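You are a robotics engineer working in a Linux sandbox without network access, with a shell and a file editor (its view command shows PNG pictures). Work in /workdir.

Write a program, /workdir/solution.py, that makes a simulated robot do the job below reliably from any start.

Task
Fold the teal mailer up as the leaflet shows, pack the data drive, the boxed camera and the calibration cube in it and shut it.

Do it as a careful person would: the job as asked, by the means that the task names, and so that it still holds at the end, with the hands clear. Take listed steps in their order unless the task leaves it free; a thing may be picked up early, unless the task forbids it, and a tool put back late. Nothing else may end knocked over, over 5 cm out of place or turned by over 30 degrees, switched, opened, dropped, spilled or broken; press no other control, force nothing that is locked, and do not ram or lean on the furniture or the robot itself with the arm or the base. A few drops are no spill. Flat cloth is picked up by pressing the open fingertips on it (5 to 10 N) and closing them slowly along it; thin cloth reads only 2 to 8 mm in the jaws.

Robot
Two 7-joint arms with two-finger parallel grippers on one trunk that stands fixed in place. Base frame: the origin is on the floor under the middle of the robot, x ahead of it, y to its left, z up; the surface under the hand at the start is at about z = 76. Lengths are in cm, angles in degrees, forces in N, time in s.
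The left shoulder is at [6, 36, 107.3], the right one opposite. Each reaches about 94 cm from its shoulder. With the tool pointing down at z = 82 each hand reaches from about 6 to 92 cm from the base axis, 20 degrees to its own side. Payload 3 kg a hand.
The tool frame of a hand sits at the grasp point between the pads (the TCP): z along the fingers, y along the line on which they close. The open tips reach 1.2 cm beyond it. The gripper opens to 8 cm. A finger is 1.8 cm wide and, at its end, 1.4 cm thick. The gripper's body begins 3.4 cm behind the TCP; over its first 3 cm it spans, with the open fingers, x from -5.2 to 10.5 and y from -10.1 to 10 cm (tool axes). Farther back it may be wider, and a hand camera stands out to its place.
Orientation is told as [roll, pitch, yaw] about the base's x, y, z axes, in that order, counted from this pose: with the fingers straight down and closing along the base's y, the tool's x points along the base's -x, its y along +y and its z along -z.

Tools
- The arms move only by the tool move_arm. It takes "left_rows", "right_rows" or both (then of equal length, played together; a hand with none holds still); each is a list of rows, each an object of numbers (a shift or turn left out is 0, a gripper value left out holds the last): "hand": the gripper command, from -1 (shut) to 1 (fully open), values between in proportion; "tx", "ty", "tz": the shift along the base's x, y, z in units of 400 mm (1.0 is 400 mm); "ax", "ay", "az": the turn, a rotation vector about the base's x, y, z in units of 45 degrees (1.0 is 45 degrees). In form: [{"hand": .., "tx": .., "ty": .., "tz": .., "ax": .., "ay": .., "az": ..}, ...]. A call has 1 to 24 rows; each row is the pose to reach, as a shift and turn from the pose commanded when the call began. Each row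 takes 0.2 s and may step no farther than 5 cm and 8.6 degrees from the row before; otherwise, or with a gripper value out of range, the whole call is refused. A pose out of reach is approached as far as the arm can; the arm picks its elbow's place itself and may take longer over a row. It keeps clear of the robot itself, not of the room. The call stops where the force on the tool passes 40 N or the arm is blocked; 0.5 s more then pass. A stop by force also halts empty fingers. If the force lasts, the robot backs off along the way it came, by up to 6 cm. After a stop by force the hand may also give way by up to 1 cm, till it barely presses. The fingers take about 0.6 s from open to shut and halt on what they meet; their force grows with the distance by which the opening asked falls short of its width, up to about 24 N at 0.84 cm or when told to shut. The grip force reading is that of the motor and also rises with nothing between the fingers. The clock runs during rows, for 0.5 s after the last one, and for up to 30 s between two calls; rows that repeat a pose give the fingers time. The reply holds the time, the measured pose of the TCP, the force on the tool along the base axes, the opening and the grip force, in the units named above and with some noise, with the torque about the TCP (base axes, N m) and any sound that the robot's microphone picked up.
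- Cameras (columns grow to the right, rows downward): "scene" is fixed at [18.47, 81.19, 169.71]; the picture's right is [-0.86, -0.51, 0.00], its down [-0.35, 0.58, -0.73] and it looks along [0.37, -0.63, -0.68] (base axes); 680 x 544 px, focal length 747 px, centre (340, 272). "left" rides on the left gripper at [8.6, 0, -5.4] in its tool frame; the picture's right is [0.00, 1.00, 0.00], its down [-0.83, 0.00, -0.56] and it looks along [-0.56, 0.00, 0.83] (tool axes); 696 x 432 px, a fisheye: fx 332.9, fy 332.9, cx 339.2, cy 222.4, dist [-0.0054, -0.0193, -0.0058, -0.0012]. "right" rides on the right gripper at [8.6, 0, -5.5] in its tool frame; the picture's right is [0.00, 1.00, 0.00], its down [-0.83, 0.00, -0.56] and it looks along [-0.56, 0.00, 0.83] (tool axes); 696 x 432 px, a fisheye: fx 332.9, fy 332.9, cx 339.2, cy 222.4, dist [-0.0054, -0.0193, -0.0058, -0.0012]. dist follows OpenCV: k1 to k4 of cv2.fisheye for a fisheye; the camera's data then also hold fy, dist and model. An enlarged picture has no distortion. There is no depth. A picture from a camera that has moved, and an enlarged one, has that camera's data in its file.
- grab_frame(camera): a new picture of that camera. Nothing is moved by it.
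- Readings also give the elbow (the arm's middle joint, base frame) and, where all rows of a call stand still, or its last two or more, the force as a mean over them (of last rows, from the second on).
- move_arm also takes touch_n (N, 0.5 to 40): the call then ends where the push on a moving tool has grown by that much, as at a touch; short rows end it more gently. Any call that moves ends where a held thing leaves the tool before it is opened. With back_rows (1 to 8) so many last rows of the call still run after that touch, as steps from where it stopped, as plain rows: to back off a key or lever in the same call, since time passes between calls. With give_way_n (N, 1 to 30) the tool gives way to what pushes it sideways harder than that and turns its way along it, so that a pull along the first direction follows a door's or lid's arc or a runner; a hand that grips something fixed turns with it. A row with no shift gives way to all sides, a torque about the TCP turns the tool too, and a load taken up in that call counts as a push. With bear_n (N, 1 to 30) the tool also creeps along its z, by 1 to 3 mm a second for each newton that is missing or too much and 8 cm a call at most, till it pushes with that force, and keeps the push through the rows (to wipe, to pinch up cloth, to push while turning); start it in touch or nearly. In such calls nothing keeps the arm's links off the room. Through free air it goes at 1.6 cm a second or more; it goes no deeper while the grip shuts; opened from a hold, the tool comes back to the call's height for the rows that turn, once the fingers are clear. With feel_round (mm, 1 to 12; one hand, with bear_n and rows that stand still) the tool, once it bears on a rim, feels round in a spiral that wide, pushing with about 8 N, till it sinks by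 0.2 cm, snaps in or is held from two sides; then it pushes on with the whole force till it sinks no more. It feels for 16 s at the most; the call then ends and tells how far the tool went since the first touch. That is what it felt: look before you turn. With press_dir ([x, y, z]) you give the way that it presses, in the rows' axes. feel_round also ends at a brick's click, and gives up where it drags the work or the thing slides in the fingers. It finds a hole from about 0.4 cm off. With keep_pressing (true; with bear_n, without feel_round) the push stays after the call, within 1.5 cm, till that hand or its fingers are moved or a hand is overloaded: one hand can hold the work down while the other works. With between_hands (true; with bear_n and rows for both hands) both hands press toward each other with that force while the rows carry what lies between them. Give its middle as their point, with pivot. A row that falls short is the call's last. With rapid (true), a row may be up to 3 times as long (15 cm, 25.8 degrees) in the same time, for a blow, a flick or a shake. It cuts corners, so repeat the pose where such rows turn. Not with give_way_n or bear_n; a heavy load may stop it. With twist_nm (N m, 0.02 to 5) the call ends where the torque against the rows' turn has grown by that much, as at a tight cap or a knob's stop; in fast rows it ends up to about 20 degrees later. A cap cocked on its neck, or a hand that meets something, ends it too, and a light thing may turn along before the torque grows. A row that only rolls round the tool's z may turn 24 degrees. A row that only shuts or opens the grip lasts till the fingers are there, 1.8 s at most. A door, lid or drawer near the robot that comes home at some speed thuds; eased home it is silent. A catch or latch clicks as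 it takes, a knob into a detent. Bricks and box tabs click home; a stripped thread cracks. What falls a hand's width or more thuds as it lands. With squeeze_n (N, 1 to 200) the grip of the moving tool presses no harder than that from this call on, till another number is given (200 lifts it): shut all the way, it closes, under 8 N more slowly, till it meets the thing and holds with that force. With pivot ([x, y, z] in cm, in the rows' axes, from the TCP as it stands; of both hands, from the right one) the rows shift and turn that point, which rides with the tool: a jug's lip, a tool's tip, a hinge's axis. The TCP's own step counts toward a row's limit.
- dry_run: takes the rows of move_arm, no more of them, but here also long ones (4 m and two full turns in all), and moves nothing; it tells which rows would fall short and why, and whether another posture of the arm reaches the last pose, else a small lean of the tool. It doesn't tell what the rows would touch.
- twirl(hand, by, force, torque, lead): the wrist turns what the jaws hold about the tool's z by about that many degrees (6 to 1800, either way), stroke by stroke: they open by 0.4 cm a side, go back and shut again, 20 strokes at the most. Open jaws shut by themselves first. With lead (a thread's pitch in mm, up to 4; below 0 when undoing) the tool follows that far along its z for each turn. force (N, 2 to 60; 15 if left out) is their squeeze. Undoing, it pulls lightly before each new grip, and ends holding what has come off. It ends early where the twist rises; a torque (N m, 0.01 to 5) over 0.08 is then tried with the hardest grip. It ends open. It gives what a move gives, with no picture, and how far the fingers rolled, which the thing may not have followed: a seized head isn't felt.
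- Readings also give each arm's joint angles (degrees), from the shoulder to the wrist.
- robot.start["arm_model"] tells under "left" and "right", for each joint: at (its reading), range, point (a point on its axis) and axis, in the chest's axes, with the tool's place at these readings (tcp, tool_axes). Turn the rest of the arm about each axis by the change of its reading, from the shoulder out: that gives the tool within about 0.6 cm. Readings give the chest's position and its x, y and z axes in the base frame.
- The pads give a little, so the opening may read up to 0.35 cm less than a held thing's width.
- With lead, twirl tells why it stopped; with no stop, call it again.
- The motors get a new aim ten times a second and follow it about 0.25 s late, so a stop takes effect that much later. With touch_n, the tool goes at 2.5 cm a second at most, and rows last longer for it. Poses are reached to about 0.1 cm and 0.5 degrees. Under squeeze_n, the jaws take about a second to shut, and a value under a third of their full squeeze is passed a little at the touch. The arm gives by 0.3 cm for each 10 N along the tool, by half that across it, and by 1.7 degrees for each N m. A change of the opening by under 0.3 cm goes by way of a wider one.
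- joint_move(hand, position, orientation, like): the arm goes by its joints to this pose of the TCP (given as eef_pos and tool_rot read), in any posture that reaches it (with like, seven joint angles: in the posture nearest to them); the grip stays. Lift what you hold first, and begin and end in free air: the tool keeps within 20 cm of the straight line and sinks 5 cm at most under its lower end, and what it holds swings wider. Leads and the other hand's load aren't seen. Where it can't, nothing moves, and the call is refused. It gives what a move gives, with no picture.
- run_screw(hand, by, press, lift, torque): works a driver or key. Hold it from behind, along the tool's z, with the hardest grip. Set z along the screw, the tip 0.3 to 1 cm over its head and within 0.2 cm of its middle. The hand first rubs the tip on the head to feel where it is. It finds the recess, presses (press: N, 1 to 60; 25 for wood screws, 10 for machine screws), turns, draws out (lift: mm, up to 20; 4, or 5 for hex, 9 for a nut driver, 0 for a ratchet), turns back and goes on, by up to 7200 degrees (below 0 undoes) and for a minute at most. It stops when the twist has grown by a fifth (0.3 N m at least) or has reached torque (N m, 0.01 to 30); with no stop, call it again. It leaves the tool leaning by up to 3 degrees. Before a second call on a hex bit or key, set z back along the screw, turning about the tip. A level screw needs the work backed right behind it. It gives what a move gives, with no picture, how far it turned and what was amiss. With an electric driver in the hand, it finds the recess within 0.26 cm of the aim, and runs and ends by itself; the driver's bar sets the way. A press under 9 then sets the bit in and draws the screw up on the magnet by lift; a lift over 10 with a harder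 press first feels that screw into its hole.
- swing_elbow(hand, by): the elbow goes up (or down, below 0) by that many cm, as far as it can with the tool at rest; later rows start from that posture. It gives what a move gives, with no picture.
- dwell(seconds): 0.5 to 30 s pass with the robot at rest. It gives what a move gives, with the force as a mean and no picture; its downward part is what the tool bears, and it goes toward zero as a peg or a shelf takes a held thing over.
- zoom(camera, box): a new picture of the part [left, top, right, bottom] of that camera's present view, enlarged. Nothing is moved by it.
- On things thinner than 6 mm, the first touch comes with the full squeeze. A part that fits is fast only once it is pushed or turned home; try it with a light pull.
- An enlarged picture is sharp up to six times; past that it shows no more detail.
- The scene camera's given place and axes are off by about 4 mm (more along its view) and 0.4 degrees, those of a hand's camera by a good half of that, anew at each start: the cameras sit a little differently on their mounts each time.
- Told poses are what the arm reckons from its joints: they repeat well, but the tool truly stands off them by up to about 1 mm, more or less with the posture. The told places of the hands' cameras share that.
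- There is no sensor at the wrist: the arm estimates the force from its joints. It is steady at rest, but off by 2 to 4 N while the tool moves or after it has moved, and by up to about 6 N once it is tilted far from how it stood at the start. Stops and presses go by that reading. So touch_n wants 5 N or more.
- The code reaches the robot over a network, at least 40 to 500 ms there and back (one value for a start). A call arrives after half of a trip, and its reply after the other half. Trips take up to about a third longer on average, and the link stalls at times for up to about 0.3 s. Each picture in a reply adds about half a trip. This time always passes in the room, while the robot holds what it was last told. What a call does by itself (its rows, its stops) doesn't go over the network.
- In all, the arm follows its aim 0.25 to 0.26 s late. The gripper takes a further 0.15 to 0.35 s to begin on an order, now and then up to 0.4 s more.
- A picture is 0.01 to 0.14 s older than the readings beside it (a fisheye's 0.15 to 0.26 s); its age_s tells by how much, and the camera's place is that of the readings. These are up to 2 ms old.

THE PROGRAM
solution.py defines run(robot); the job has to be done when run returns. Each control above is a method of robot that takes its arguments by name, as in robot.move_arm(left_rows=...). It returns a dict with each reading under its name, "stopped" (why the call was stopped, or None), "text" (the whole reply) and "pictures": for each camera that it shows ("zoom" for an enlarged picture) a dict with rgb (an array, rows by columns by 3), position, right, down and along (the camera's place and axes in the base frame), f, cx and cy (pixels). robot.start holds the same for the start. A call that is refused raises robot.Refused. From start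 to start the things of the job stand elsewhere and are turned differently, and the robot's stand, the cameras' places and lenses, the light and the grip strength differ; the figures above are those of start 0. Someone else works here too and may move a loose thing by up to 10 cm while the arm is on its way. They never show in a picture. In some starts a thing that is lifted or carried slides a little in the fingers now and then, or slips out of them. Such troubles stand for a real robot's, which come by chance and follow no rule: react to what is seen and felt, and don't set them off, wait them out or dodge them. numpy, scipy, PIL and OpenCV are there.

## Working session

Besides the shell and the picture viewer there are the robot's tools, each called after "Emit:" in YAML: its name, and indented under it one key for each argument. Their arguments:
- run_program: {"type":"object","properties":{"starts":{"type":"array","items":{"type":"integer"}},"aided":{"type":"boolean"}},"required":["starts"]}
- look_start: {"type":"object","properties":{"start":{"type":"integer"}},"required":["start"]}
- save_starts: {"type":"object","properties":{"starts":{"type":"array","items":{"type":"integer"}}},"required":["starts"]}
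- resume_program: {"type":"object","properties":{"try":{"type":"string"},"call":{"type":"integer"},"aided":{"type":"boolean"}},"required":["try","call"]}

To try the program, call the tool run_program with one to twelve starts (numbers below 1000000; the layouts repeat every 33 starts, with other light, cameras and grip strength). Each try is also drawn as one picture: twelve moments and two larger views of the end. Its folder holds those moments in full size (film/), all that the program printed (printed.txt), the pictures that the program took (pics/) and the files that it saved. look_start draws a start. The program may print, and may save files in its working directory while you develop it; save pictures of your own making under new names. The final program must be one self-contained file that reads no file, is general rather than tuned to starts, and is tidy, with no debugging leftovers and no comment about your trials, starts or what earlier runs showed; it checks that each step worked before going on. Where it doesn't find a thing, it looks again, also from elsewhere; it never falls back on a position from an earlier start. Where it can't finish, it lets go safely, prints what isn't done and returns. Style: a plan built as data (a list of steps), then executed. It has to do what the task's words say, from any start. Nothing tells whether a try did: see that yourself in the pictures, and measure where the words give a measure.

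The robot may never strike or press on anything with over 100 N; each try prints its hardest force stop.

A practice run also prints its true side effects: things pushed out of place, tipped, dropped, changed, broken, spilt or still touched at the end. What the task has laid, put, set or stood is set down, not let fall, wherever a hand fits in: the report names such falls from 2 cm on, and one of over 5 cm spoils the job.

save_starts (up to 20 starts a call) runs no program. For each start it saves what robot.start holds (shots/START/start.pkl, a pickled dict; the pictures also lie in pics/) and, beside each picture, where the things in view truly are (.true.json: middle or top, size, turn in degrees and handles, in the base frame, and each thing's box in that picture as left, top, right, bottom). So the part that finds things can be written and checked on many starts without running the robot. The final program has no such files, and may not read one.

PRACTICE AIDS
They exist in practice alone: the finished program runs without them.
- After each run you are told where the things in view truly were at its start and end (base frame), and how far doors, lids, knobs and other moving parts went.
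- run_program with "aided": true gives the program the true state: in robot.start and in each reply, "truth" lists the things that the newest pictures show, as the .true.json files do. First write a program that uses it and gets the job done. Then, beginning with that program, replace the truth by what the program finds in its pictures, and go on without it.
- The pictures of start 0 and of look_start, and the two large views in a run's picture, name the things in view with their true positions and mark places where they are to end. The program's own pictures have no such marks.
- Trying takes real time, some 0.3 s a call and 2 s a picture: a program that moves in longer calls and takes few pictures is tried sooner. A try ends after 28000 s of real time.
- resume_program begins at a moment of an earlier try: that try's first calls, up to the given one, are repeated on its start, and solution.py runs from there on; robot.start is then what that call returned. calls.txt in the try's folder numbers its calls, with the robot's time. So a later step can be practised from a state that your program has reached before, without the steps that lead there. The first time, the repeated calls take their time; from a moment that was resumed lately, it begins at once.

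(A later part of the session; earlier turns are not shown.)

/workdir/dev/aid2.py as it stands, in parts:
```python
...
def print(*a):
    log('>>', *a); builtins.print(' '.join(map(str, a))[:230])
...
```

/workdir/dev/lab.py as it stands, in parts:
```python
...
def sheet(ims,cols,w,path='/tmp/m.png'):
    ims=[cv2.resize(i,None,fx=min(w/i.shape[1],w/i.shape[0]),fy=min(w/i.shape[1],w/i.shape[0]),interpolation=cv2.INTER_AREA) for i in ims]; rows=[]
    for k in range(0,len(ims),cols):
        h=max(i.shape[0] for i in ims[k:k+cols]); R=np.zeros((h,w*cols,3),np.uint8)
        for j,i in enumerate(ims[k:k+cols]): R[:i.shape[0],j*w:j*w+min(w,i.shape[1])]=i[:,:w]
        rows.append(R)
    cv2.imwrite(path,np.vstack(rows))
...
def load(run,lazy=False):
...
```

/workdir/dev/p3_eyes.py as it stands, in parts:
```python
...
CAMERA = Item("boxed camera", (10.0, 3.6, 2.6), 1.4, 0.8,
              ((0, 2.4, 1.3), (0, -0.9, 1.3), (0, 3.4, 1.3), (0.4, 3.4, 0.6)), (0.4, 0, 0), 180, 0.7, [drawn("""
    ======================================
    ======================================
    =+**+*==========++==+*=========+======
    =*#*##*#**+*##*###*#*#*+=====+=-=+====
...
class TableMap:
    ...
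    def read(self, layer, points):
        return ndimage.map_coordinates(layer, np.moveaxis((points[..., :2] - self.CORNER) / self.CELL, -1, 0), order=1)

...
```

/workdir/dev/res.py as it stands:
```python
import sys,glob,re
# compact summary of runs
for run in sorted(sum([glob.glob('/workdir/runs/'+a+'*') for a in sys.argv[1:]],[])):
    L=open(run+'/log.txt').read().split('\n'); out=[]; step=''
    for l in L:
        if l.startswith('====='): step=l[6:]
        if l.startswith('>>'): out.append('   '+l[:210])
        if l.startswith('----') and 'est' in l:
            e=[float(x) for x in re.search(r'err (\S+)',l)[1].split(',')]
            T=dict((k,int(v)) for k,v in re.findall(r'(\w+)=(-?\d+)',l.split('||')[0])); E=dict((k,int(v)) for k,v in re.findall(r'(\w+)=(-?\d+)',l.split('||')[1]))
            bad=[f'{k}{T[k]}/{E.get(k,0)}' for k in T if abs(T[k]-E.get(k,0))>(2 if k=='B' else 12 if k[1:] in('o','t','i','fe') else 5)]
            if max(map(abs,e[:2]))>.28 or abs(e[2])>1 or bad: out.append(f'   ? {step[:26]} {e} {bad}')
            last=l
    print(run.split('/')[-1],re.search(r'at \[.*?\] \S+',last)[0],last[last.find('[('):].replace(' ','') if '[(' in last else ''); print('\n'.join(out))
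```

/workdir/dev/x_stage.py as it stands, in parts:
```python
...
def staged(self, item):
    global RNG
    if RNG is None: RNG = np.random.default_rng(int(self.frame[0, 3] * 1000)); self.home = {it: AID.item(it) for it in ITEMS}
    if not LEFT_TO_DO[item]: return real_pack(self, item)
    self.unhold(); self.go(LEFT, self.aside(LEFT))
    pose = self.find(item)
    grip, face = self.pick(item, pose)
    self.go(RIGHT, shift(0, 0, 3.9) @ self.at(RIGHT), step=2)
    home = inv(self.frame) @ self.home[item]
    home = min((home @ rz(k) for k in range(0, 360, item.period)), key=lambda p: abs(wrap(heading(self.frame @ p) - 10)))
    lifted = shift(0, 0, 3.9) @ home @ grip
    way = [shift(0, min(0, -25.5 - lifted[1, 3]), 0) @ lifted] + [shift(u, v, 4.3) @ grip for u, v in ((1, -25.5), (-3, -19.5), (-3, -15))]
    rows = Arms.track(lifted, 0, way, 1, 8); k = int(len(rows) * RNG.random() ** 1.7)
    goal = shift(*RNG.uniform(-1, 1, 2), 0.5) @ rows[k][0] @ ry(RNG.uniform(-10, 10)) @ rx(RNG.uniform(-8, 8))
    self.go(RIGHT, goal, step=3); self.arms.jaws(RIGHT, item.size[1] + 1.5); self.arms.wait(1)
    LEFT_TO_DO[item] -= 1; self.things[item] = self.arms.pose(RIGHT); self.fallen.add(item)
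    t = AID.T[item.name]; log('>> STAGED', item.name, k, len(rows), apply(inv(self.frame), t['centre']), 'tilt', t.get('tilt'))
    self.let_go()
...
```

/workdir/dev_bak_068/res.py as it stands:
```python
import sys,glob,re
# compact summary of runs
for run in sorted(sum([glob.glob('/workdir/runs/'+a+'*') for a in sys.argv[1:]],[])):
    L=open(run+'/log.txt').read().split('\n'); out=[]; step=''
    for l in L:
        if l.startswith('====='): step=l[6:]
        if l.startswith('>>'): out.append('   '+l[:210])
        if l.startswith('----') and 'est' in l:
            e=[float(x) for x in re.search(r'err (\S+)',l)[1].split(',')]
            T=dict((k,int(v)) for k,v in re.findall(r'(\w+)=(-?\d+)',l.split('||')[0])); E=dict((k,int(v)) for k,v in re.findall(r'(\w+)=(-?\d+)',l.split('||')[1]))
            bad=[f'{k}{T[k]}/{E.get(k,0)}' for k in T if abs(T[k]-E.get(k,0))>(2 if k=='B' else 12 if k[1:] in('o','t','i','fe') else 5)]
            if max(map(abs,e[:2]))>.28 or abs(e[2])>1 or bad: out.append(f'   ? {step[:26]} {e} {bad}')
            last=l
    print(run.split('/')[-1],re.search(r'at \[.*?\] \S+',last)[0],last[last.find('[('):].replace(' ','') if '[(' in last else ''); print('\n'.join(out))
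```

Emit:
run_program:
  starts: [88,148,99,151]
  aided: true

```text
start 88: the program ran to its end; ended at 1287 s after 671 calls; force stops 0; side effects: boxed camera was let fall 4 cm into its place; picture: runs/078_start88/film.png
truly, at the start (base frame, cm): teal mailer middle [45.3, 26.3, 76.1], turned -105.0 degrees; data drive middle [58.6, -3.6, 77.3], turned -89.0 degrees; teal mailer inside top [45.7, 26.2, 76.3], turned -105.0 degrees; boxed camera middle [66.1, -3.0, 77.7], turned -82.0 degrees; calibration cube middle [51.6, -4.2, 77.8], turned -73.0 degrees; teal mailer back wall middle [53.6, 24.0, 76.1], turned to -0.0 degrees (shut 90.0, open 0.0); teal mailer left back ear middle [56.5, 35.1, 76.1], turned to 0.0 degrees (shut 90.0, open 0.0); teal mailer left outer wall middle [48.6, 38.1, 76.1], turned to -0.0 degrees (shut 90.0, open 0.0); teal mailer left wall top middle [49.5, 41.2, 76.1], turned to 0.0 degrees (shut 90.0, open 0.0); teal mailer lid middle [61.7, 21.8, 76.1], turned to -0.0 degrees (shut 90.0, open 0.0); teal mailer left lid wing middle [64.5, 31.7, 76.1], turned to 0.0 degrees (shut 90.0, open 0.0); teal mailer front wall middle [37.1, 28.6, 76.1], turned to 0.0 degrees (shut 90.0, open 0.0); teal mailer right inner wall middle [40.4, 8.3, 76.1], turned to 0.0 degrees (shut 90.0, open 0.0); teal mailer left front ear middle [40.3, 39.6, 76.1], turned to -0.0 degrees (shut 90.0, open 0.0); teal mailer left inner wall middle [50.3, 44.3, 76.1], turned to 0.0 degrees (shut 90.0, open 0.0); teal mailer right back ear middle [50.4, 13.0, 76.1], turned to 0.0 degrees (shut 90.0, open 0.0)
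truly, at the end (base frame, cm): teal mailer middle [52.4, 26.4, 76.1], turned -91.0 degrees; data drive middle [52.6, 23.5, 77.2], turned 179.0 degrees; teal mailer inside top [52.8, 26.4, 76.3], turned -91.0 degrees; boxed camera middle [51.0, 7.9, 78.0], turned -179.0 degrees; calibration cube middle [48.6, -2.0, 77.8], turned -73.0 degrees; teal mailer tuck flap middle [59.2, 26.3, 95.4], turned to 0.8 degrees (shut 90.0, open 0.0); teal mailer right lid wing middle [58.6, 16.0, 87.5], turned to -0.0 degrees (shut 90.0, open 0.0); teal mailer left lid wing middle [59.0, 36.6, 87.5], turned to 0.7 degrees (shut 90.0, open 0.0); teal mailer lid middle [58.8, 26.3, 87.4], turned to 0.8 degrees (shut 90.0, open 0.0); teal mailer right wall top middle [52.2, 17.4, 82.0], turned to 85.4 degrees (shut 90.0, open 0.0); teal mailer left wall top middle [52.6, 35.5, 82.0], turned to 87.9 degrees (shut 90.0, open 0.0); teal mailer right back ear middle [55.6, 17.4, 79.1], turned to 89.5 degrees (shut 90.0, open 0.0); teal mailer left back ear middle [56.0, 35.4, 79.1], turned to 89.5 degrees (shut 90.0, open 0.0); teal mailer right inner wall middle [52.2, 17.8, 79.2], turned to 93.9 degrees (shut 90.0, open 0.0); teal mailer right outer wall middle [52.2, 17.1, 79.1], turned to 89.5 degrees (shut 90.0, open 0.0); teal mailer left inner wall middle [52.6, 35.1, 79.1], turned to 91.4 degrees (shut 90.0, open 0.0)
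truly, parts that move: teal mailer back wall turns from 90 (shut) to 0 (open) degrees: -0 at the start, -0 to 148.1 on the way, 85.9 at the end; teal mailer left back ear turns from 90 (shut) to 0 (open) degrees: 0 at the start, -13.3 to 161.4 on the way, 89.5 at the end; teal mailer left outer wall turns from 90 (shut) to 0 (open) degrees: -0 at the start, -0 to 90.6 on the way, 89.5 at the end; teal mailer left wall top turns from 90 (shut) to 0 (open) degrees: 0 at the start, -0.5 to 88.2 on the way, 87.9 at the end; teal mailer lid turns from 90 (shut) to 0 (open) degrees: -0 at the start, -0.3 to 12.3 on the way, 0.8 at the end; teal mailer left lid wing turns from 90 (shut) to 0 (open) degrees: 0 at the start, 0 to 0.8 on the way, 0.7 at the end; teal mailer front wall turns from 90 (shut) to 0 (open) degrees: 0 at the start, -0.1 to 146.6 on the way, 87.8 at the end; teal mailer right inner wall turns from 90 (shut) to 0 (open) degrees: 0 at the start, 0 to 109 on the way, 93.9 at the end
pack the boxed camera: a finger met something beside the boxed camera
pack the boxed camera: a finger met something beside the boxed camera
pack the boxed camera: a finger met something beside the boxed camera
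pack the boxed camera: the jaws did not close on the middle of the boxed camera
pack the boxed camera: the jaws did not close on the middle of the boxed camera
pack the boxed camera: the jaws did not close on the middle of the boxed camera
pack the boxed camera: the jaws did not close on the middle of the boxed camera
pack the boxed camera: the jaws did not close on the middle of the boxed camera
pack the boxed camera: the jaws did not close on the middle of the boxed camera
pack the boxed camera: the jaws did not close on the middle of the boxed camera
pack the boxed camera: the jaws did not close on the middle of the boxed camera
pack the boxed camera: the jaws did not close on the middle of the boxed camera
pack the boxed camera: the jaws did not close on the middle of the boxed camera
Not done: pack the boxed camera; pack the calibration cube; fold the left wing in; fold the right wing in; bend the tuck; shut the lid with the tuck inside

start 148: the program ran to its end; ended at 1215 s after 603 calls; force stops 0; side effects: none; picture: runs/078_start148/film.png
truly, at the start (base frame, cm): teal mailer middle [59.6, 7.4, 76.1], turned -98.0 degrees; data drive middle [61.7, -27.6, 77.3], turned 85.0 degrees; teal mailer inside top [60.0, 7.4, 76.3], turned -98.0 degrees; boxed camera middle [54.2, -27.4, 77.7], turned 92.0 degrees; calibration cube middle [68.7, -27.8, 77.8], turned 101.0 degrees; teal mailer left front ear middle [52.8, 19.9, 76.1], turned to -0.0 degrees (shut 90.0, open 0.0); teal mailer left outer wall middle [61.2, 19.6, 76.1], turned to -0.0 degrees (shut 90.0, open 0.0); teal mailer front wall middle [51.1, 8.6, 76.1], turned to 0.0 degrees (shut 90.0, open 0.0); teal mailer left wall top middle [61.6, 22.8, 76.1], turned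 to 0.0 degrees (shut 90.0, open 0.0); post tray middle [61.7, -27.6, 76.6], turned 89.0 degrees; teal mailer left inner wall middle [62.1, 25.9, 76.1], turned to 0.0 degrees (shut 90.0, open 0.0); teal mailer left back ear middle [69.4, 17.7, 76.1], turned to 0.0 degrees (shut 90.0, open 0.0); teal mailer back wall middle [68.1, 6.3, 76.1], turned to -0.0 degrees (shut 90.0, open 0.0); teal mailer right front ear middle [49.7, -2.8, 76.1], turned to -0.0 degrees (shut 90.0, open 0.0); teal mailer right outer wall middle [58.0, -4.7, 76.1], turned to -0.0 degrees (shut 90.0, open 0.0); teal mailer right inner wall middle [57.1, -11.1, 76.1], turned to 0.0 degrees (shut 90.0, open 0.0)
truly, at the end (base frame, cm): teal mailer middle [53.5, 9.4, 76.1], turned -90.0 degrees; data drive middle [54.0, 4.5, 77.2], turned 0.0 degrees; teal mailer inside top [53.9, 9.4, 76.3], turned -90.0 degrees; boxed camera middle [54.0, 12.8, 77.6], turned 0.0 degrees; calibration cube middle [52.4, 8.9, 77.7], turned -1.0 degrees; teal mailer tuck flap middle [60.2, 9.3, 95.4], turned to 0.8 degrees (shut 90.0, open 0.0); teal mailer right lid wing middle [59.8, -1.0, 87.5], turned to 0.0 degrees (shut 90.0, open 0.0); teal mailer left lid wing middle [59.9, 19.7, 87.5], turned to 0.8 degrees (shut 90.0, open 0.0); teal mailer lid middle [59.9, 9.3, 87.4], turned to 1.3 degrees (shut 90.0, open 0.0); teal mailer right wall top middle [53.5, 0.4, 82.0], turned to 83.5 degrees (shut 90.0, open 0.0); teal mailer left wall top middle [53.6, 18.4, 82.0], turned to 86.0 degrees (shut 90.0, open 0.0); teal mailer right back ear middle [56.8, 0.3, 79.1], turned to 89.5 degrees (shut 90.0, open 0.0); teal mailer right inner wall middle [53.5, 0.7, 79.2], turned to 95.7 degrees (shut 90.0, open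 0.0); teal mailer left back ear middle [57.0, 18.4, 79.1], turned to 89.5 degrees (shut 90.0, open 0.0); teal mailer right outer wall middle [53.5, 0.0, 79.1], turned to 89.5 degrees (shut 90.0, open 0.0); teal mailer left inner wall middle [53.6, 18.0, 79.1], turned to 93.3 degrees (shut 90.0, open 0.0)
truly, parts that move: teal mailer left front ear turns from 90 (shut) to 0 (open) degrees: -0 at the start, -21.4 to 160.4 on the way, 89.5 at the end; teal mailer left outer wall turns from 90 (shut) to 0 (open) degrees: -0 at the start, -0 to 90.6 on the way, 89.5 at the end; teal mailer front wall turns from 90 (shut) to 0 (open) degrees: 0 at the start, 0 to 145.8 on the way, 87.8 at the end; teal mailer left wall top turns from 90 (shut) to 0 (open) degrees: 0 at the start, -0.4 to 86.6 on the way, 86 at the end; teal mailer left inner wall turns from 90 (shut) to 0 (open) degrees: 0 at the start, 0 to 107.7 on the way, 93.3 at the end; teal mailer left back ear turns from 90 (shut) to 0 (open) degrees: 0 at the start, -12.5 to 158.6 on the way, 89.5 at the end; teal mailer back wall turns from 90 (shut) to 0 (open) degrees: -0 at the start, -0.1 to 147.4 on the way, 86 at the end; teal mailer right front ear turns from 90 (shut) to 0 (open) degrees: -0 at the start, -21.4 to 160.3 on the way, 89.5 at the end
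pack the data drive: a finger met something beside the data drive
fold the left wing in: end of test
Not done: fold the left wing in; fold the right wing in; bend the tuck; shut the lid with the tuck inside

start 99: the program ran to its end; ended at 1270 s after 678 calls; force stops 0; side effects: none; picture: runs/078_start99/film.png
truly, at the start (base frame, cm): teal mailer middle [54.8, 1.2, 76.1], turned -105.0 degrees; data drive middle [54.7, -36.3, 77.3], turned -25.0 degrees; teal mailer inside top [55.1, 1.1, 76.3], turned -105.0 degrees; boxed camera middle [57.4, -29.3, 77.7], turned -18.0 degrees; calibration cube middle [52.2, -42.8, 77.8], turned -9.0 degrees; teal mailer front wall middle [46.5, 3.5, 76.1], turned to 0.0 degrees (shut 90.0, open 0.0); post tray middle [54.7, -36.3, 76.6], turned -21.0 degrees; teal mailer left front ear middle [49.7, 14.5, 76.1], turned to -0.0 degrees (shut 90.0, open 0.0); teal mailer right front ear middle [43.6, -7.6, 76.1], turned to -0.0 degrees (shut 90.0, open 0.0); teal mailer left outer wall middle [58.0, 13.0, 76.1], turned to -0.0 degrees (shut 90.0, open 0.0); teal mailer right outer wall middle [51.5, -10.6, 76.1], turned to -0.0 degrees (shut 90.0, open 0.0); teal mailer left wall top middle [58.9, 16.1, 76.1], turned to 0.0 degrees (shut 90.0, open 0.0); teal mailer right wall top middle [50.6, -13.7, 76.1], turned to 0.0 degrees (shut 90.0, open 0.0); teal mailer back wall middle [63.0, -1.1, 76.1], turned to -0.0 degrees (shut 90.0, open 0.0); teal mailer left inner wall middle [59.7, 19.2, 76.1], turned to 0.0 degrees (shut 90.0, open 0.0); teal mailer right inner wall middle [49.8, -16.8, 76.1], turned to 0.0 degrees (shut 90.0, open 0.0)
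truly, at the end (base frame, cm): teal mailer middle [52.4, 7.6, 76.1], turned -87.0 degrees; data drive middle [52.9, 2.7, 77.2], turned 4.0 degrees; teal mailer inside top [52.7, 7.6, 76.3], turned -87.0 degrees; boxed camera middle [52.3, 11.1, 77.6], turned 4.0 degrees; calibration cube middle [51.2, 7.2, 77.7], turned -87.0 degrees; teal mailer tuck flap middle [59.3, 8.0, 95.4], turned to 0.7 degrees (shut 90.0, open 0.0); teal mailer left lid wing middle [58.2, 18.3, 87.5], turned to 0.7 degrees (shut 90.0, open 0.0); teal mailer right lid wing middle [59.4, -2.3, 87.5], turned to 0.1 degrees (shut 90.0, open 0.0); teal mailer lid middle [58.8, 8.0, 87.4], turned to 0.5 degrees (shut 90.0, open 0.0); teal mailer left wall top middle [51.8, 16.6, 82.0], turned to 84.2 degrees (shut 90.0, open 0.0); teal mailer right wall top middle [52.9, -1.4, 82.0], turned to 81.3 degrees (shut 90.0, open 0.0); teal mailer left back ear middle [55.2, 16.8, 79.1], turned to 89.5 degrees (shut 90.0, open 0.0); teal mailer right back ear middle [56.2, -1.2, 79.1], turned to 89.5 degrees (shut 90.0, open 0.0); teal mailer left inner wall middle [51.9, 16.2, 79.2], turned to 95.1 degrees (shut 90.0, open 0.0); teal mailer right inner wall middle [52.8, -1.0, 79.2], turned to 97.9 degrees (shut 90.0, open 0.0); teal mailer left outer wall middle [51.8, 17.0, 79.1], turned to 89.5 degrees (shut 90.0, open 0.0)
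truly, parts that move: teal mailer front wall turns from 90 (shut) to 0 (open) degrees: 0 at the start, 0 to 144.4 on the way, 88.3 at the end; teal mailer left front ear turns from 90 (shut) to 0 (open) degrees: -0 at the start, -17.6 to 161.2 on the way, 89.5 at the end; teal mailer right front ear turns from 90 (shut) to 0 (open) degrees: -0 at the start, -17.6 to 161.6 on the way, 89.5 at the end; teal mailer left outer wall turns from 90 (shut) to 0 (open) degrees: -0 at the start, -0 to 90.6 on the way, 89.5 at the end; teal mailer right outer wall turns from 90 (shut) to 0 (open) degrees: -0 at the start, -0.1 to 90.5 on the way, 89.5 at the end; teal mailer left wall top turns from 90 (shut) to 0 (open) degrees: 0 at the start, -0.4 to 84.4 on the way, 84.2 at the end; teal mailer right wall top turns from 90 (shut) to 0 (open) degrees: 0 at the start, -0.5 to 81.6 on the way, 81.3 at the end; teal mailer back wall turns from 90 (shut) to 0 (open) degrees: -0 at the start, -0 to 148 on the way, 85.8 at the end
pack the data drive: the mailer has been moved
fold the left wing in: end of test
Not done: fold the left wing in; fold the right wing in; bend the tuck; shut the lid with the tuck inside

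start 151: the program ran to its end; ended at 1297 s after 622 calls; force stops 0; side effects: none; picture: runs/078_start151/film.png
truly, at the start (base frame, cm): teal mailer middle [51.5, 9.3, 76.1], turned -121.0 degrees; data drive middle [53.1, -32.0, 77.3], turned 22.0 degrees; teal mailer inside top [51.9, 9.1, 76.3], turned -121.0 degrees; boxed camera middle [49.8, -25.3, 77.7], turned 29.0 degrees; calibration cube middle [56.2, -38.3, 77.8], turned 38.0 degrees; post tray middle [53.1, -32.0, 76.6], turned 26.0 degrees; teal mailer left back ear middle [64.6, 15.0, 76.1], turned to 0.0 degrees (shut 90.0, open 0.0); teal mailer back wall middle [58.9, 5.0, 76.1], turned to -0.0 degrees (shut 90.0, open 0.0); teal mailer left outer wall middle [57.8, 19.9, 76.1], turned to -0.0 degrees (shut 90.0, open 0.0); teal mailer left lid wing middle [71.5, 9.6, 76.1], turned to 0.0 degrees (shut 90.0, open 0.0); teal mailer left wall top middle [59.4, 22.7, 76.1], turned to 0.0 degrees (shut 90.0, open 0.0); teal mailer lid middle [66.1, 0.7, 76.1], turned to -0.0 degrees (shut 90.0, open 0.0); teal mailer left inner wall middle [61.0, 25.4, 76.1], turned to 0.0 degrees (shut 90.0, open 0.0); toy eggplant middle [72.2, -39.7, 77.6], turned -81.0 degrees; teal mailer left front ear middle [50.1, 23.5, 76.1], turned to -0.0 degrees (shut 90.0, open 0.0); teal mailer front wall middle [44.2, 13.7, 76.1], turned to 0.0 degrees (shut 90.0, open 0.0)
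truly, at the end (base frame, cm): teal mailer middle [51.5, 8.1, 76.1], turned -91.0 degrees; data drive middle [52.8, 3.1, 77.2], turned 0.0 degrees; teal mailer inside top [51.9, 8.1, 76.3], turned -91.0 degrees; boxed camera middle [52.0, 11.5, 77.6], turned 0.0 degrees; calibration cube middle [50.6, 7.6, 77.7], turned -1.0 degrees; teal mailer tuck flap middle [58.4, 8.0, 95.4], turned to 0.8 degrees (shut 90.0, open 0.0); teal mailer right lid wing middle [57.8, -2.3, 87.5], turned to -0.0 degrees (shut 90.0, open 0.0); teal mailer left lid wing middle [58.1, 18.3, 87.5], turned to 0.4 degrees (shut 90.0, open 0.0); teal mailer lid middle [58.0, 8.0, 87.4], turned to 0.6 degrees (shut 90.0, open 0.0); teal mailer right wall top middle [51.4, -0.9, 82.0], turned to 89.1 degrees (shut 90.0, open 0.0); teal mailer left wall top middle [51.7, 17.1, 82.0], turned to 81.8 degrees (shut 90.0, open 0.0); teal mailer right back ear middle [54.8, -1.0, 79.1], turned to 89.5 degrees (shut 90.0, open 0.0); teal mailer right outer wall middle [51.4, -1.2, 79.1], turned to 89.5 degrees (shut 90.0, open 0.0); teal mailer right inner wall middle [51.4, -0.5, 79.1], turned to 90.2 degrees (shut 90.0, open 0.0); teal mailer left back ear middle [55.0, 17.1, 79.1], turned to 89.5 degrees (shut 90.0, open 0.0); teal mailer left inner wall middle [51.7, 16.7, 79.2], turned to 97.4 degrees (shut 90.0, open 0.0)
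truly, parts that move: teal mailer left back ear turns from 90 (shut) to 0 (open) degrees: 0 at the start, -13.3 to 159.4 on the way, 89.5 at the end; teal mailer back wall turns from 90 (shut) to 0 (open) degrees: -0 at the start, -0 to 148.1 on the way, 85.9 at the end; teal mailer left outer wall turns from 90 (shut) to 0 (open) degrees: -0 at the start, -0 to 90.6 on the way, 89.5 at the end; teal mailer left lid wing turns from 90 (shut) to 0 (open) degrees: 0 at the start, 0 to 0.5 on the way, 0.4 at the end; teal mailer left wall top turns from 90 (shut) to 0 (open) degrees: 0 at the start, -0.4 to 81.9 on the way, 81.8 at the end; teal mailer lid turns from 90 (shut) to 0 (open) degrees: -0 at the start, -0.3 to 13.5 on the way, 0.6 at the end; teal mailer left inner wall turns from 90 (shut) to 0 (open) degrees: 0 at the start, 0 to 109.7 on the way, 97.4 at the end; teal mailer left front ear turns from 90 (shut) to 0 (open) degrees: -0 at the start, -17.4 to 160 on the way, 89.5 at the end
pack the data drive: stopped in row 2 (right hand): the held thing left the tool; the commanded pose is now the measured one
fold the left wing in: end of test
Not done: fold the left wing in; fold the right wing in; bend the tuck; shut the lid with the tuck inside
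```

```bash
cd /workdir/dev; python res.py 078 2>&1 | grep -v "Not done\|close on the middle\|end of test" | cut -c1-120 | sed 's/>> STAGED/S/; s/calibration //; s/boxed //; s/data //' | paste -sd' ' | sed 's/  */ /g; s/078_/\n/g' | cut -c1-900; for s in 88 148 99 151; do echo -n "slides $s: "; grep -c "^#.* slide " ../runs/078_start$s/log.txt; done
sed -n '/===== pack the boxed/,$p' ../runs/078_start88/log.txt | grep "^   find boxed camera [12]\|^>>\|gripped" | head -30 | cut -c1-130
cat > /tmp/a.py <<'E'
exec(open('/workdir/dev/lab.py').read())
D=load('078_start88'); R=[r for r in D if 'boxed' in r['step'] and r['by'][-1] in('pick',)]
R=[r for r in R if r['things'][CAMERA.name].get('tilt')]; print([(r['n'],r['things'][CAMERA.name]['tilt']) for r in R][:14]); R=R[:4]+R[-2:]
sheet([cv2.imread(r['path']) for r in R],3,520)
E
python /tmp/a.py
```

```text
start148 at [53.5 9.4] 0.0 [('rive',[0.5,-4.9,0.3],0),('mera',[0.5,3.4,0.3],0),('cube',[-1.1,-0.5,0.3],-1)] S drive 6 29 [ 8.47 -34.31 1.7 ] tilt 10 S drive 4 29 [ 6.27 -34.55 1.3 ] tilt 0 >> pack the drive: a finger met something beside the data drive S drive 0 29 [ 8.08 -36.44 1.3 ] tilt 0 S drive 0 29 [ 8.49 -37.43 1.3 ] tilt 0 >> slid 0.99 [-0.28 0. -0.49] [ 0. 6.14 -0. ] S camera 19 27 [ -2.72 -21.89 1.3 ] tilt 0 S camera 3 27 [ 1.76 -33.49 2.2 ] tilt 5 S camera 22 27 [ -2.52 -17.89 1.3 ] tilt 0 S camera 25 27 [ -2.33 -15.5 1.3 ] tilt 0 S cube 31 33 [ -2.97 -15.21 1.4 ] tilt 0 S cube 14 33 [ 2.08 -23.27 1.4 ] tilt 90 S cube 13 33 [ 9.77 -22.54 1.4 ] tilt 90 S cube 9 33 [ 11.75 -33.21 1.8 ] tilt 180 
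start151 at [51.5 8.1] -1.0 [('rive',[1.4,-5.0,0.3],1),('mera',[0.4,3.4,0.3],1),('cube',[-0.9,-0.5,0.3],0)] S drive 23 29 [ -2.85 -18.22 0.9 ] tilt 0 S drive 1 29 [ 2.94 -38.55 1.3 ] tilt 0 S drive 26 29 [ -3.47 -16.46 0.9 ] tilt 0 S drive 5 29 [ 2.11 -37.76 1.3 ] tilt 0 >> pack the drive: stopped in row 2 (right hand): the held thing left the tool; the commanded pose is now the me S camera 3 23 [ 0.1 -31.68 1.7 ] tilt 0 S camera 3 23 [ 0.33 -30.59 2.5 ] tilt 14 S camera 1 23 [ -2.06 -31.31 1.7 ] tilt 0 S camera 13 23 [ -0.05 -21.9 1.3 ] tilt 0 S cube 0 36 [ 8.33 -46.89 1.8 ] tilt 0 S cube 16 36 [ 3.21 -37.33 1.8 ] tilt 90 S cube 6 36 [ 5.44 -39.82 1.8 ] tilt 0 S cube 9 36 [ 3.27 -37.87 1.8 ] tilt 0 
start88 at [52.4 26.4] -1.0 [('rive',[0.3,-2.9,0.3],-180),('mera',[-1.1,-18.5,0.7],-178),('cube',[-3.3,-28.5,0.4],-7 S drive 19 26 [ -3.13 -19.8 0.9 ] tilt 0 S drive 7 26 [ 4.64 -26.78 1.3 ] tilt 0 S drive 2 26 [ 6.78 -28.85 1.3 ] tilt 0 S drive 0 26 [ 7.03 -30.84 1.3 ] tilt 0 S camera 18 30 [ -0.3 -24. 2.5] tilt 0 S camera 16 30 [ 0.35 -26.29 2.1 ] tilt 5 >> pack the camera: a finger met something beside the boxed camera >> pack the camera: a finger met something beside the boxed camera >> pack the camera: a finger met something beside the boxed camera S camera 26 30 [ -1.79 -17.04 1.9 ] tilt 25 
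start99 at [52.4 7.6] 3.0 [('rive',[0.2,-4.9,0.3],1),('mera',[0.1,3.5,0.3],1),('cube',[-1.2,-0.3,0.3],-90)] S drive 20 34 [ 0.88 -26.9 0.9 ] tilt 0 S drive 24 34 [ -0.09 -21.97 0.9 ] tilt 0 S drive 0 34 [ 1.67 -45.96 1.3 ] tilt 0 S drive 33 34 [ -2.63 -15.23 0.9 ] tilt 0 >> pack the drive: the mailer has been moved S camera 1 26 [ 3.39 -35.63 1.7 ] tilt 0 S camera 1 26 [ 1.87 -35.75 1.7 ] tilt 0 S camera 2 26 [ 2.9 -35.31 1.7 ] tilt 0 S camera 5 26 [ 1.38 -32.12 2.5 ] tilt 0 S cube 14 40 [ -0.29 -38.14 1.8 ] tilt 0 S cube 28 40 [ -0.24 -24.11 1.4 ] tilt 0 S cube 11 40 [ -2.18 -43.55 1.8 ] tilt 90 S cube 16 40 [ -0.06 -34.45 1.8 ] tilt 90
slides 88: 25
slides 148: 15
slides 99: 20
slides 151: 20
   find boxed camera 24 0.95 [ 0.03  0.03 -0.02] 0.2 pitch 0 0
   find boxed camera 11 0.92 [-0.13  0.07 -0.02] 0.3 pitch 0 0
   gripped True 0.83 [0.02 0.04 0.  ]
>> STAGED boxed camera 18 30 [ -0.3 -24.    2.5] tilt 0
   find boxed camera 24 0.87 [-0.47  0.11 -0.82] 0.0 pitch 0 0
   find boxed camera 11 0.93 [-0.23  0.1  -0.06] 0.2 pitch 1 0
   gripped True 0.78 [-0.04 -0.12  0.  ]
>> STAGED boxed camera 16 30 [  0.35 -26.29   2.1 ] tilt 5
   find boxed camera 24 0.94 [0.14 0.18 0.12] 0.2 pitch -6 5
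   find boxed camera 11 0.95 [0.16 0.12 0.27] 0.2 pitch -6 5
   find boxed camera 11 0.95 [0.23 0.05 0.17] -0.1 pitch -6 5
>> pack the boxed camera: a finger met something beside the boxed camera
   find boxed camera 24 0.94 [-0.34  0.1  -0.42] -0.4 pitch 0 5
   find boxed camera 11 0.96 [0.17 0.07 0.16] -0.0 pitch -5 5
   find boxed camera 11 0.95 [0.14 0.02 0.15] -0.8 pitch -5 5
>> pack the boxed camera: a finger met something beside the boxed camera
   find boxed camera 24 0.94 [0.12 0.13 0.12] -0.7 pitch -5 5
   find boxed camera 11 0.95 [0.15 0.04 0.21] -0.8 pitch -6 5
   find boxed camera 11 0.96 [0.22 0.18 0.28] 0.2 pitch -6 5
>> pack the boxed camera: a finger met something beside the boxed camera
   find boxed camera 24 0.94 [-0.35  0.16 -0.42] -0.2 pitch 0 5
   find boxed camera 11 0.96 [0.14 0.15 0.2 ] 0.1 pitch -5 5
   find boxed camera 11 0.96 [0.2  0.18 0.3 ] 0.2 pitch -6 5
   gripped True 0.75 [-0.42 -0.06  0.04]
>> STAGED boxed camera 26 30 [ -1.79 -17.04   1.9 ] tilt 25
   find boxed camera 24 0.92 [0.17 0.01 0.39] -0.4 pitch -1 25
   find boxed camera 11 0.95 [0.11 0.08 0.36] -0.3 pitch -2 25
   gripped False 0.45 [-0.53  0.27  0.01]
>> pack the boxed camera: the jaws did not close on the middle of the boxed camera
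   find boxed camera 24 0.93 [0.16 0.11 0.39] 0.2 pitch -2 25
[(385, 5), (392, 5), (409, 5), (416, 5), (433, 5), (440, 5), (457, 5), (464, 5), (468, 5), (487, 25), (491, 23), (506, 25), (510, 24), (525, 25)]
```

View /tmp/m.png

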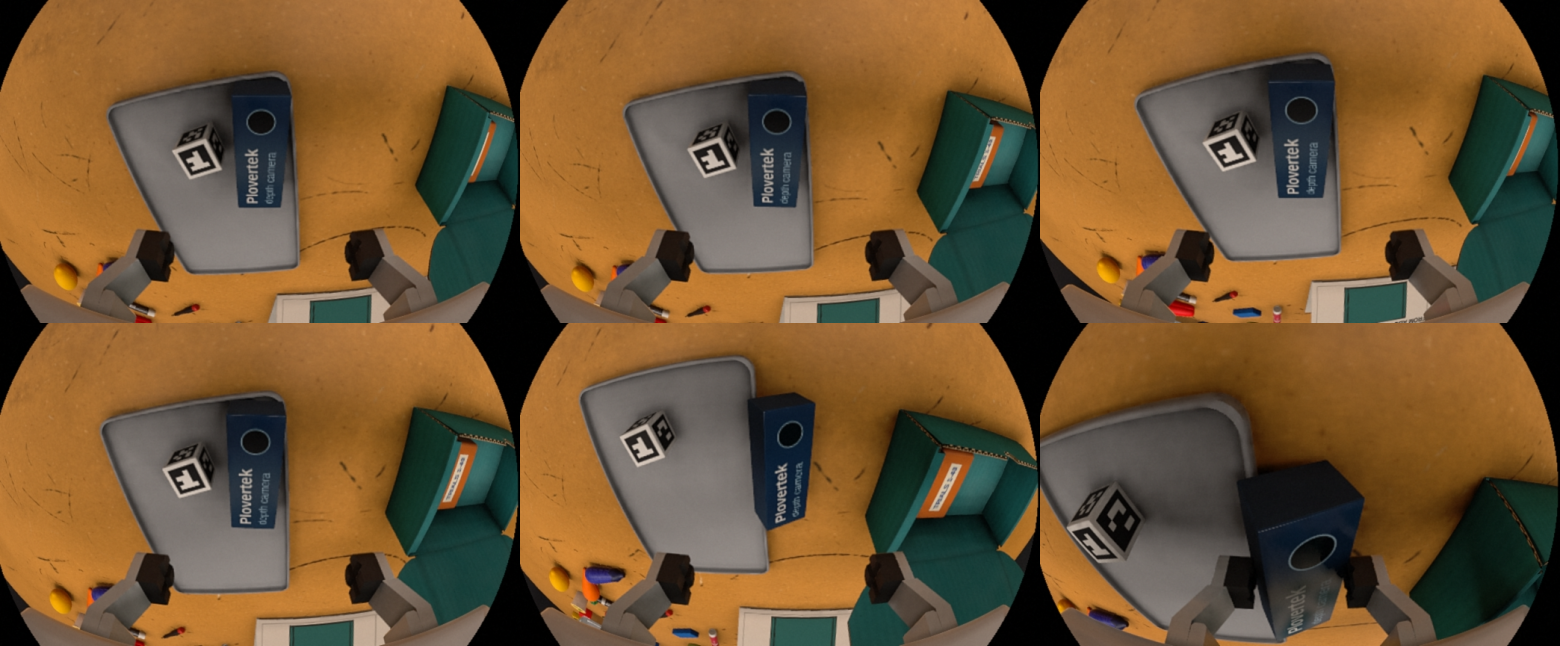

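```bash
cd /workdir/dev; ls; cat b.sh; wc -l p*.py; ls /workdir
```

```text
aid.py
aid2.py
b.sh
dry.py
e1.py
e2.py
e3.py
e4.py
e4b.py
e5.py
e6.py
e7.py
e8.py
emu.py
final_068.py
g2.py
k1.py
k2.py
kin.py
lab.py
lay.py
lib0.py
mkres.py
model.py
mont.py
old
p0_geo.py
p1_arm.py
p2_see.py
p3_eyes.bak066
p3_eyes.py
p4_job.bak066
p4_job.py
p5_plan.py
rect.py
res.py
s1.py
s1_old.py
s2.py
s3.py
t1.py
t2.py
t3.py
tc.py
tcal.py
tf.py
th.py
th2.py
ti.py
tm.py
tmv.py
view.py
x_drag.py
x_slide.py
x_stage.py
xl.py
#!/bin/bash
# b.sh truth|own|final [extra files]
cd /workdir/dev; m=$1; shift
cat p0_geo.py p1_arm.py p2_see.py p3_eyes.py p4_job.py p5_plan.py > ../solution.py
if [ $m != final ]; then
  if [ $m = truth ]; then echo "TRUTH = True" >> ../solution.py; else echo "TRUTH = False" >> ../solution.py; fi
  cat aid2.py "$@" >> ../solution.py
fi
python -m py_compile ../solution.py
  172 p0_geo.py
  230 p1_arm.py
  182 p2_see.py
  416 p3_eyes.py
  779 p4_job.py
   68 p5_plan.py
 1847 total
__pycache__
dev
dev_bak_068
dev_bak_074
pics
runs
shots
solution.py
start0
```

```bash
cd /workdir/dev; grep -n "^class \|    def " p4_job.py; cat p5_plan.py
```

```text
5:class Bench:
8:    def __init__(self, robot):
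17:    def world(self, stops):
20:    def go(self, side, *stops, **options):
23:    def go_both(self, paths, **options):
27:    def at(self, side):
30:    def prepare(self, side, *stops, beside=()):
33:    def touch_down(self, side, depth, force=8.0, step=0.3):
37:    def pinch(self, side):
40:    def vantage(self, side, target, attitude, height):
45:    def lookout(self, side):
50:    def reachable(self, side, pose):
53:    def aside(self, side):
57:    def peer(self, poses):
63:    def rest(self, *sides):
69:    def look(self, *creases):
86:    def survey(self):
103:    def glance(self, side):
108:    def press(self, side, attitude, u, v, force, beside=()):
120:    def slide(self, side, spot, way):
128:    def hold(self, side):
137:    def unhold(self):
144:    def let_go(self):
155:class Folding(Bench):
158:    def find_edge(self, side, spot):
160:        def lowest():
177:    def tipping_hand(self):
185:    def draw_nearer(self):
195:    def tip_base(self):
205:        def spot(depth, height):
208:        def hook(angle, gap=OPEN):
212:        def carry(base, front):
224:            def arc(angle, reach=radius):
248:    def drag(self, side, set_angle):
262:    def astray(self):
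266:    def handy(self):
271:    def fetch(self):
278:        def grip(angle):
294:    def behind(side, end, reach, v, angle, tilt=0.0, inset=1.9, drop=1.9):
301:    def front_wall(self):
303:        def at(angle):
318:    def back_wall(self):
322:        def at(angle, inset=1.9):
342:    def ear(self, s, wall):
349:        def at(angle):
370:    def right_back_wall(self):
372:        def at(angle):
384:    def side_wall(self, s):
394:        def rolled(angle):
397:        def up(angle, tip=0.0):
403:        def over(angle):
408:        def down(angle):
415:        def astride(angle, lean=40, opening=OPEN):
451:    def latch(self, side):
465:    def clicked(self, side):
468:    def doubled(self, side):
477:class Packing(Folding):
480:    def find(self, item):
494:    def way_to_grip(self, item, pose):
496:        def cost(choice):
506:    def grip_on(item, tilt):
510:    def holds(self, item):
513:    def clearance(self, item, points):
520:    def way_out(self, item, pose, tool):
538:    def pick(self, item, pose):
571:    def seat(self, item, grip, face):
579:    def lower(self, item, grip, face):
593:    def pack(self, item):
625:    def above_walls(pose):
629:    def put_back(self, item, way):
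639:    def inside(self, pose):
642:    def packed(self, item):
648:class Job(Packing):
651:    def lid_axes(self, lid):
656:    def tuck_axes(self, lid, tuck):
659:    def tuck_grip(self, side):
668:    def wing(self, s):
674:        def at(angle):
702:    def hold_box(self, s):
716:    def tuck(self):
722:        def at(k):
737:    def shut(self):
743:        def lid(angle):
746:        def on_tuck(angle, bent, r=3.5):
751:        def on_both(angle, bent):
755:        def on_lid(angle):
758:        def through(pose, *states):
777:    def is_shut(self):


# ---------------------------------------------------------------- the plan

# act does a step; the creases are measured after it (None: no look is needed); done is its check.
Step = namedtuple("Step", "text act creases done")
TRIES = 6


def make_plan(job):
    def bent(name, least, most=180):
        return lambda: least <= job.bend[name] <= most

    def do(action, *arguments):
        return lambda: action(*arguments)

    walls = ["front", "back"]
    plan = [
        Step("find the blank", job.survey, None, lambda: job.map is not None),
        Step("break the creases of the front and back walls", job.tip_base, walls, bent("front", 20)),
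        Step("stand the front wall up", job.front_wall, ["front"], bent("front", 80)),
        Step("stand the back wall up", job.back_wall, ["back"], bent("back", 78)),
    ]
    plan += [Step("fold the %s %s ear in" % (NAME[s], wall), do(job.ear, s, wall), [wall, (wall + " ear", s)],
                  bent((wall + " ear", s), 75)) for s in (RIGHT, LEFT) for wall in ("back", "front")]
    plan += [Step("bring the back wall upright", job.right_back_wall, ["back"], bent("back", 84))]
    plan += [Step("fold the %s side wall over and lock it" % NAME[s], do(job.side_wall, s), [("outer", s)],
                  lambda s=s: job.clicked(s) and job.doubled(s)) for s in (LEFT, RIGHT)]
    plan += [Step("set the box handy for packing", job.fetch, [], job.handy)]
    plan += [Step("pack the " + item.name, do(job.pack, item), [], do(job.packed, item)) for item in ITEMS]
    plan += [Step("fold the %s wing in" % NAME[s], do(job.wing, s), [("wing", s)], bent(("wing", s), 75))
             for s in (LEFT, RIGHT)]
    plan += [Step("bend the tuck", job.tuck, ["tuck"], bent("tuck", 28)),
             Step("shut the lid with the tuck inside", job.shut, ["lid", "tuck"], job.is_shut)]
    return plan


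def carry_out(job, step, refused):
    """Does a step, and does it again from a new look till its check holds."""
    for job.attempt in range(TRIES):
        if step.done():
            return True
        try:
            if job.place is not None and job.bend["front"] > 20 and job.astray():
                job.fetch()
            else:
                step.act()
        except (Trouble, refused) as trouble:
            print("%s: %s" % (step.text, trouble))
            job.let_go()
        if step.creases is not None:
            job.look(*step.creases)
    return step.done()


def run(robot):
    job = Job(robot)
    plan = make_plan(job)
    for number, step in enumerate(plan):
        try:
            if carry_out(job, step, robot.Refused):
                continue
        except (Trouble, robot.Refused, ValueError) as trouble:
            print("%s: %s" % (step.text, trouble))
        job.let_go()
        print("Not done: " + "; ".join(left.text for left in plan[number:]))
        return
    print("The mailer is folded, packed and shut.")
```

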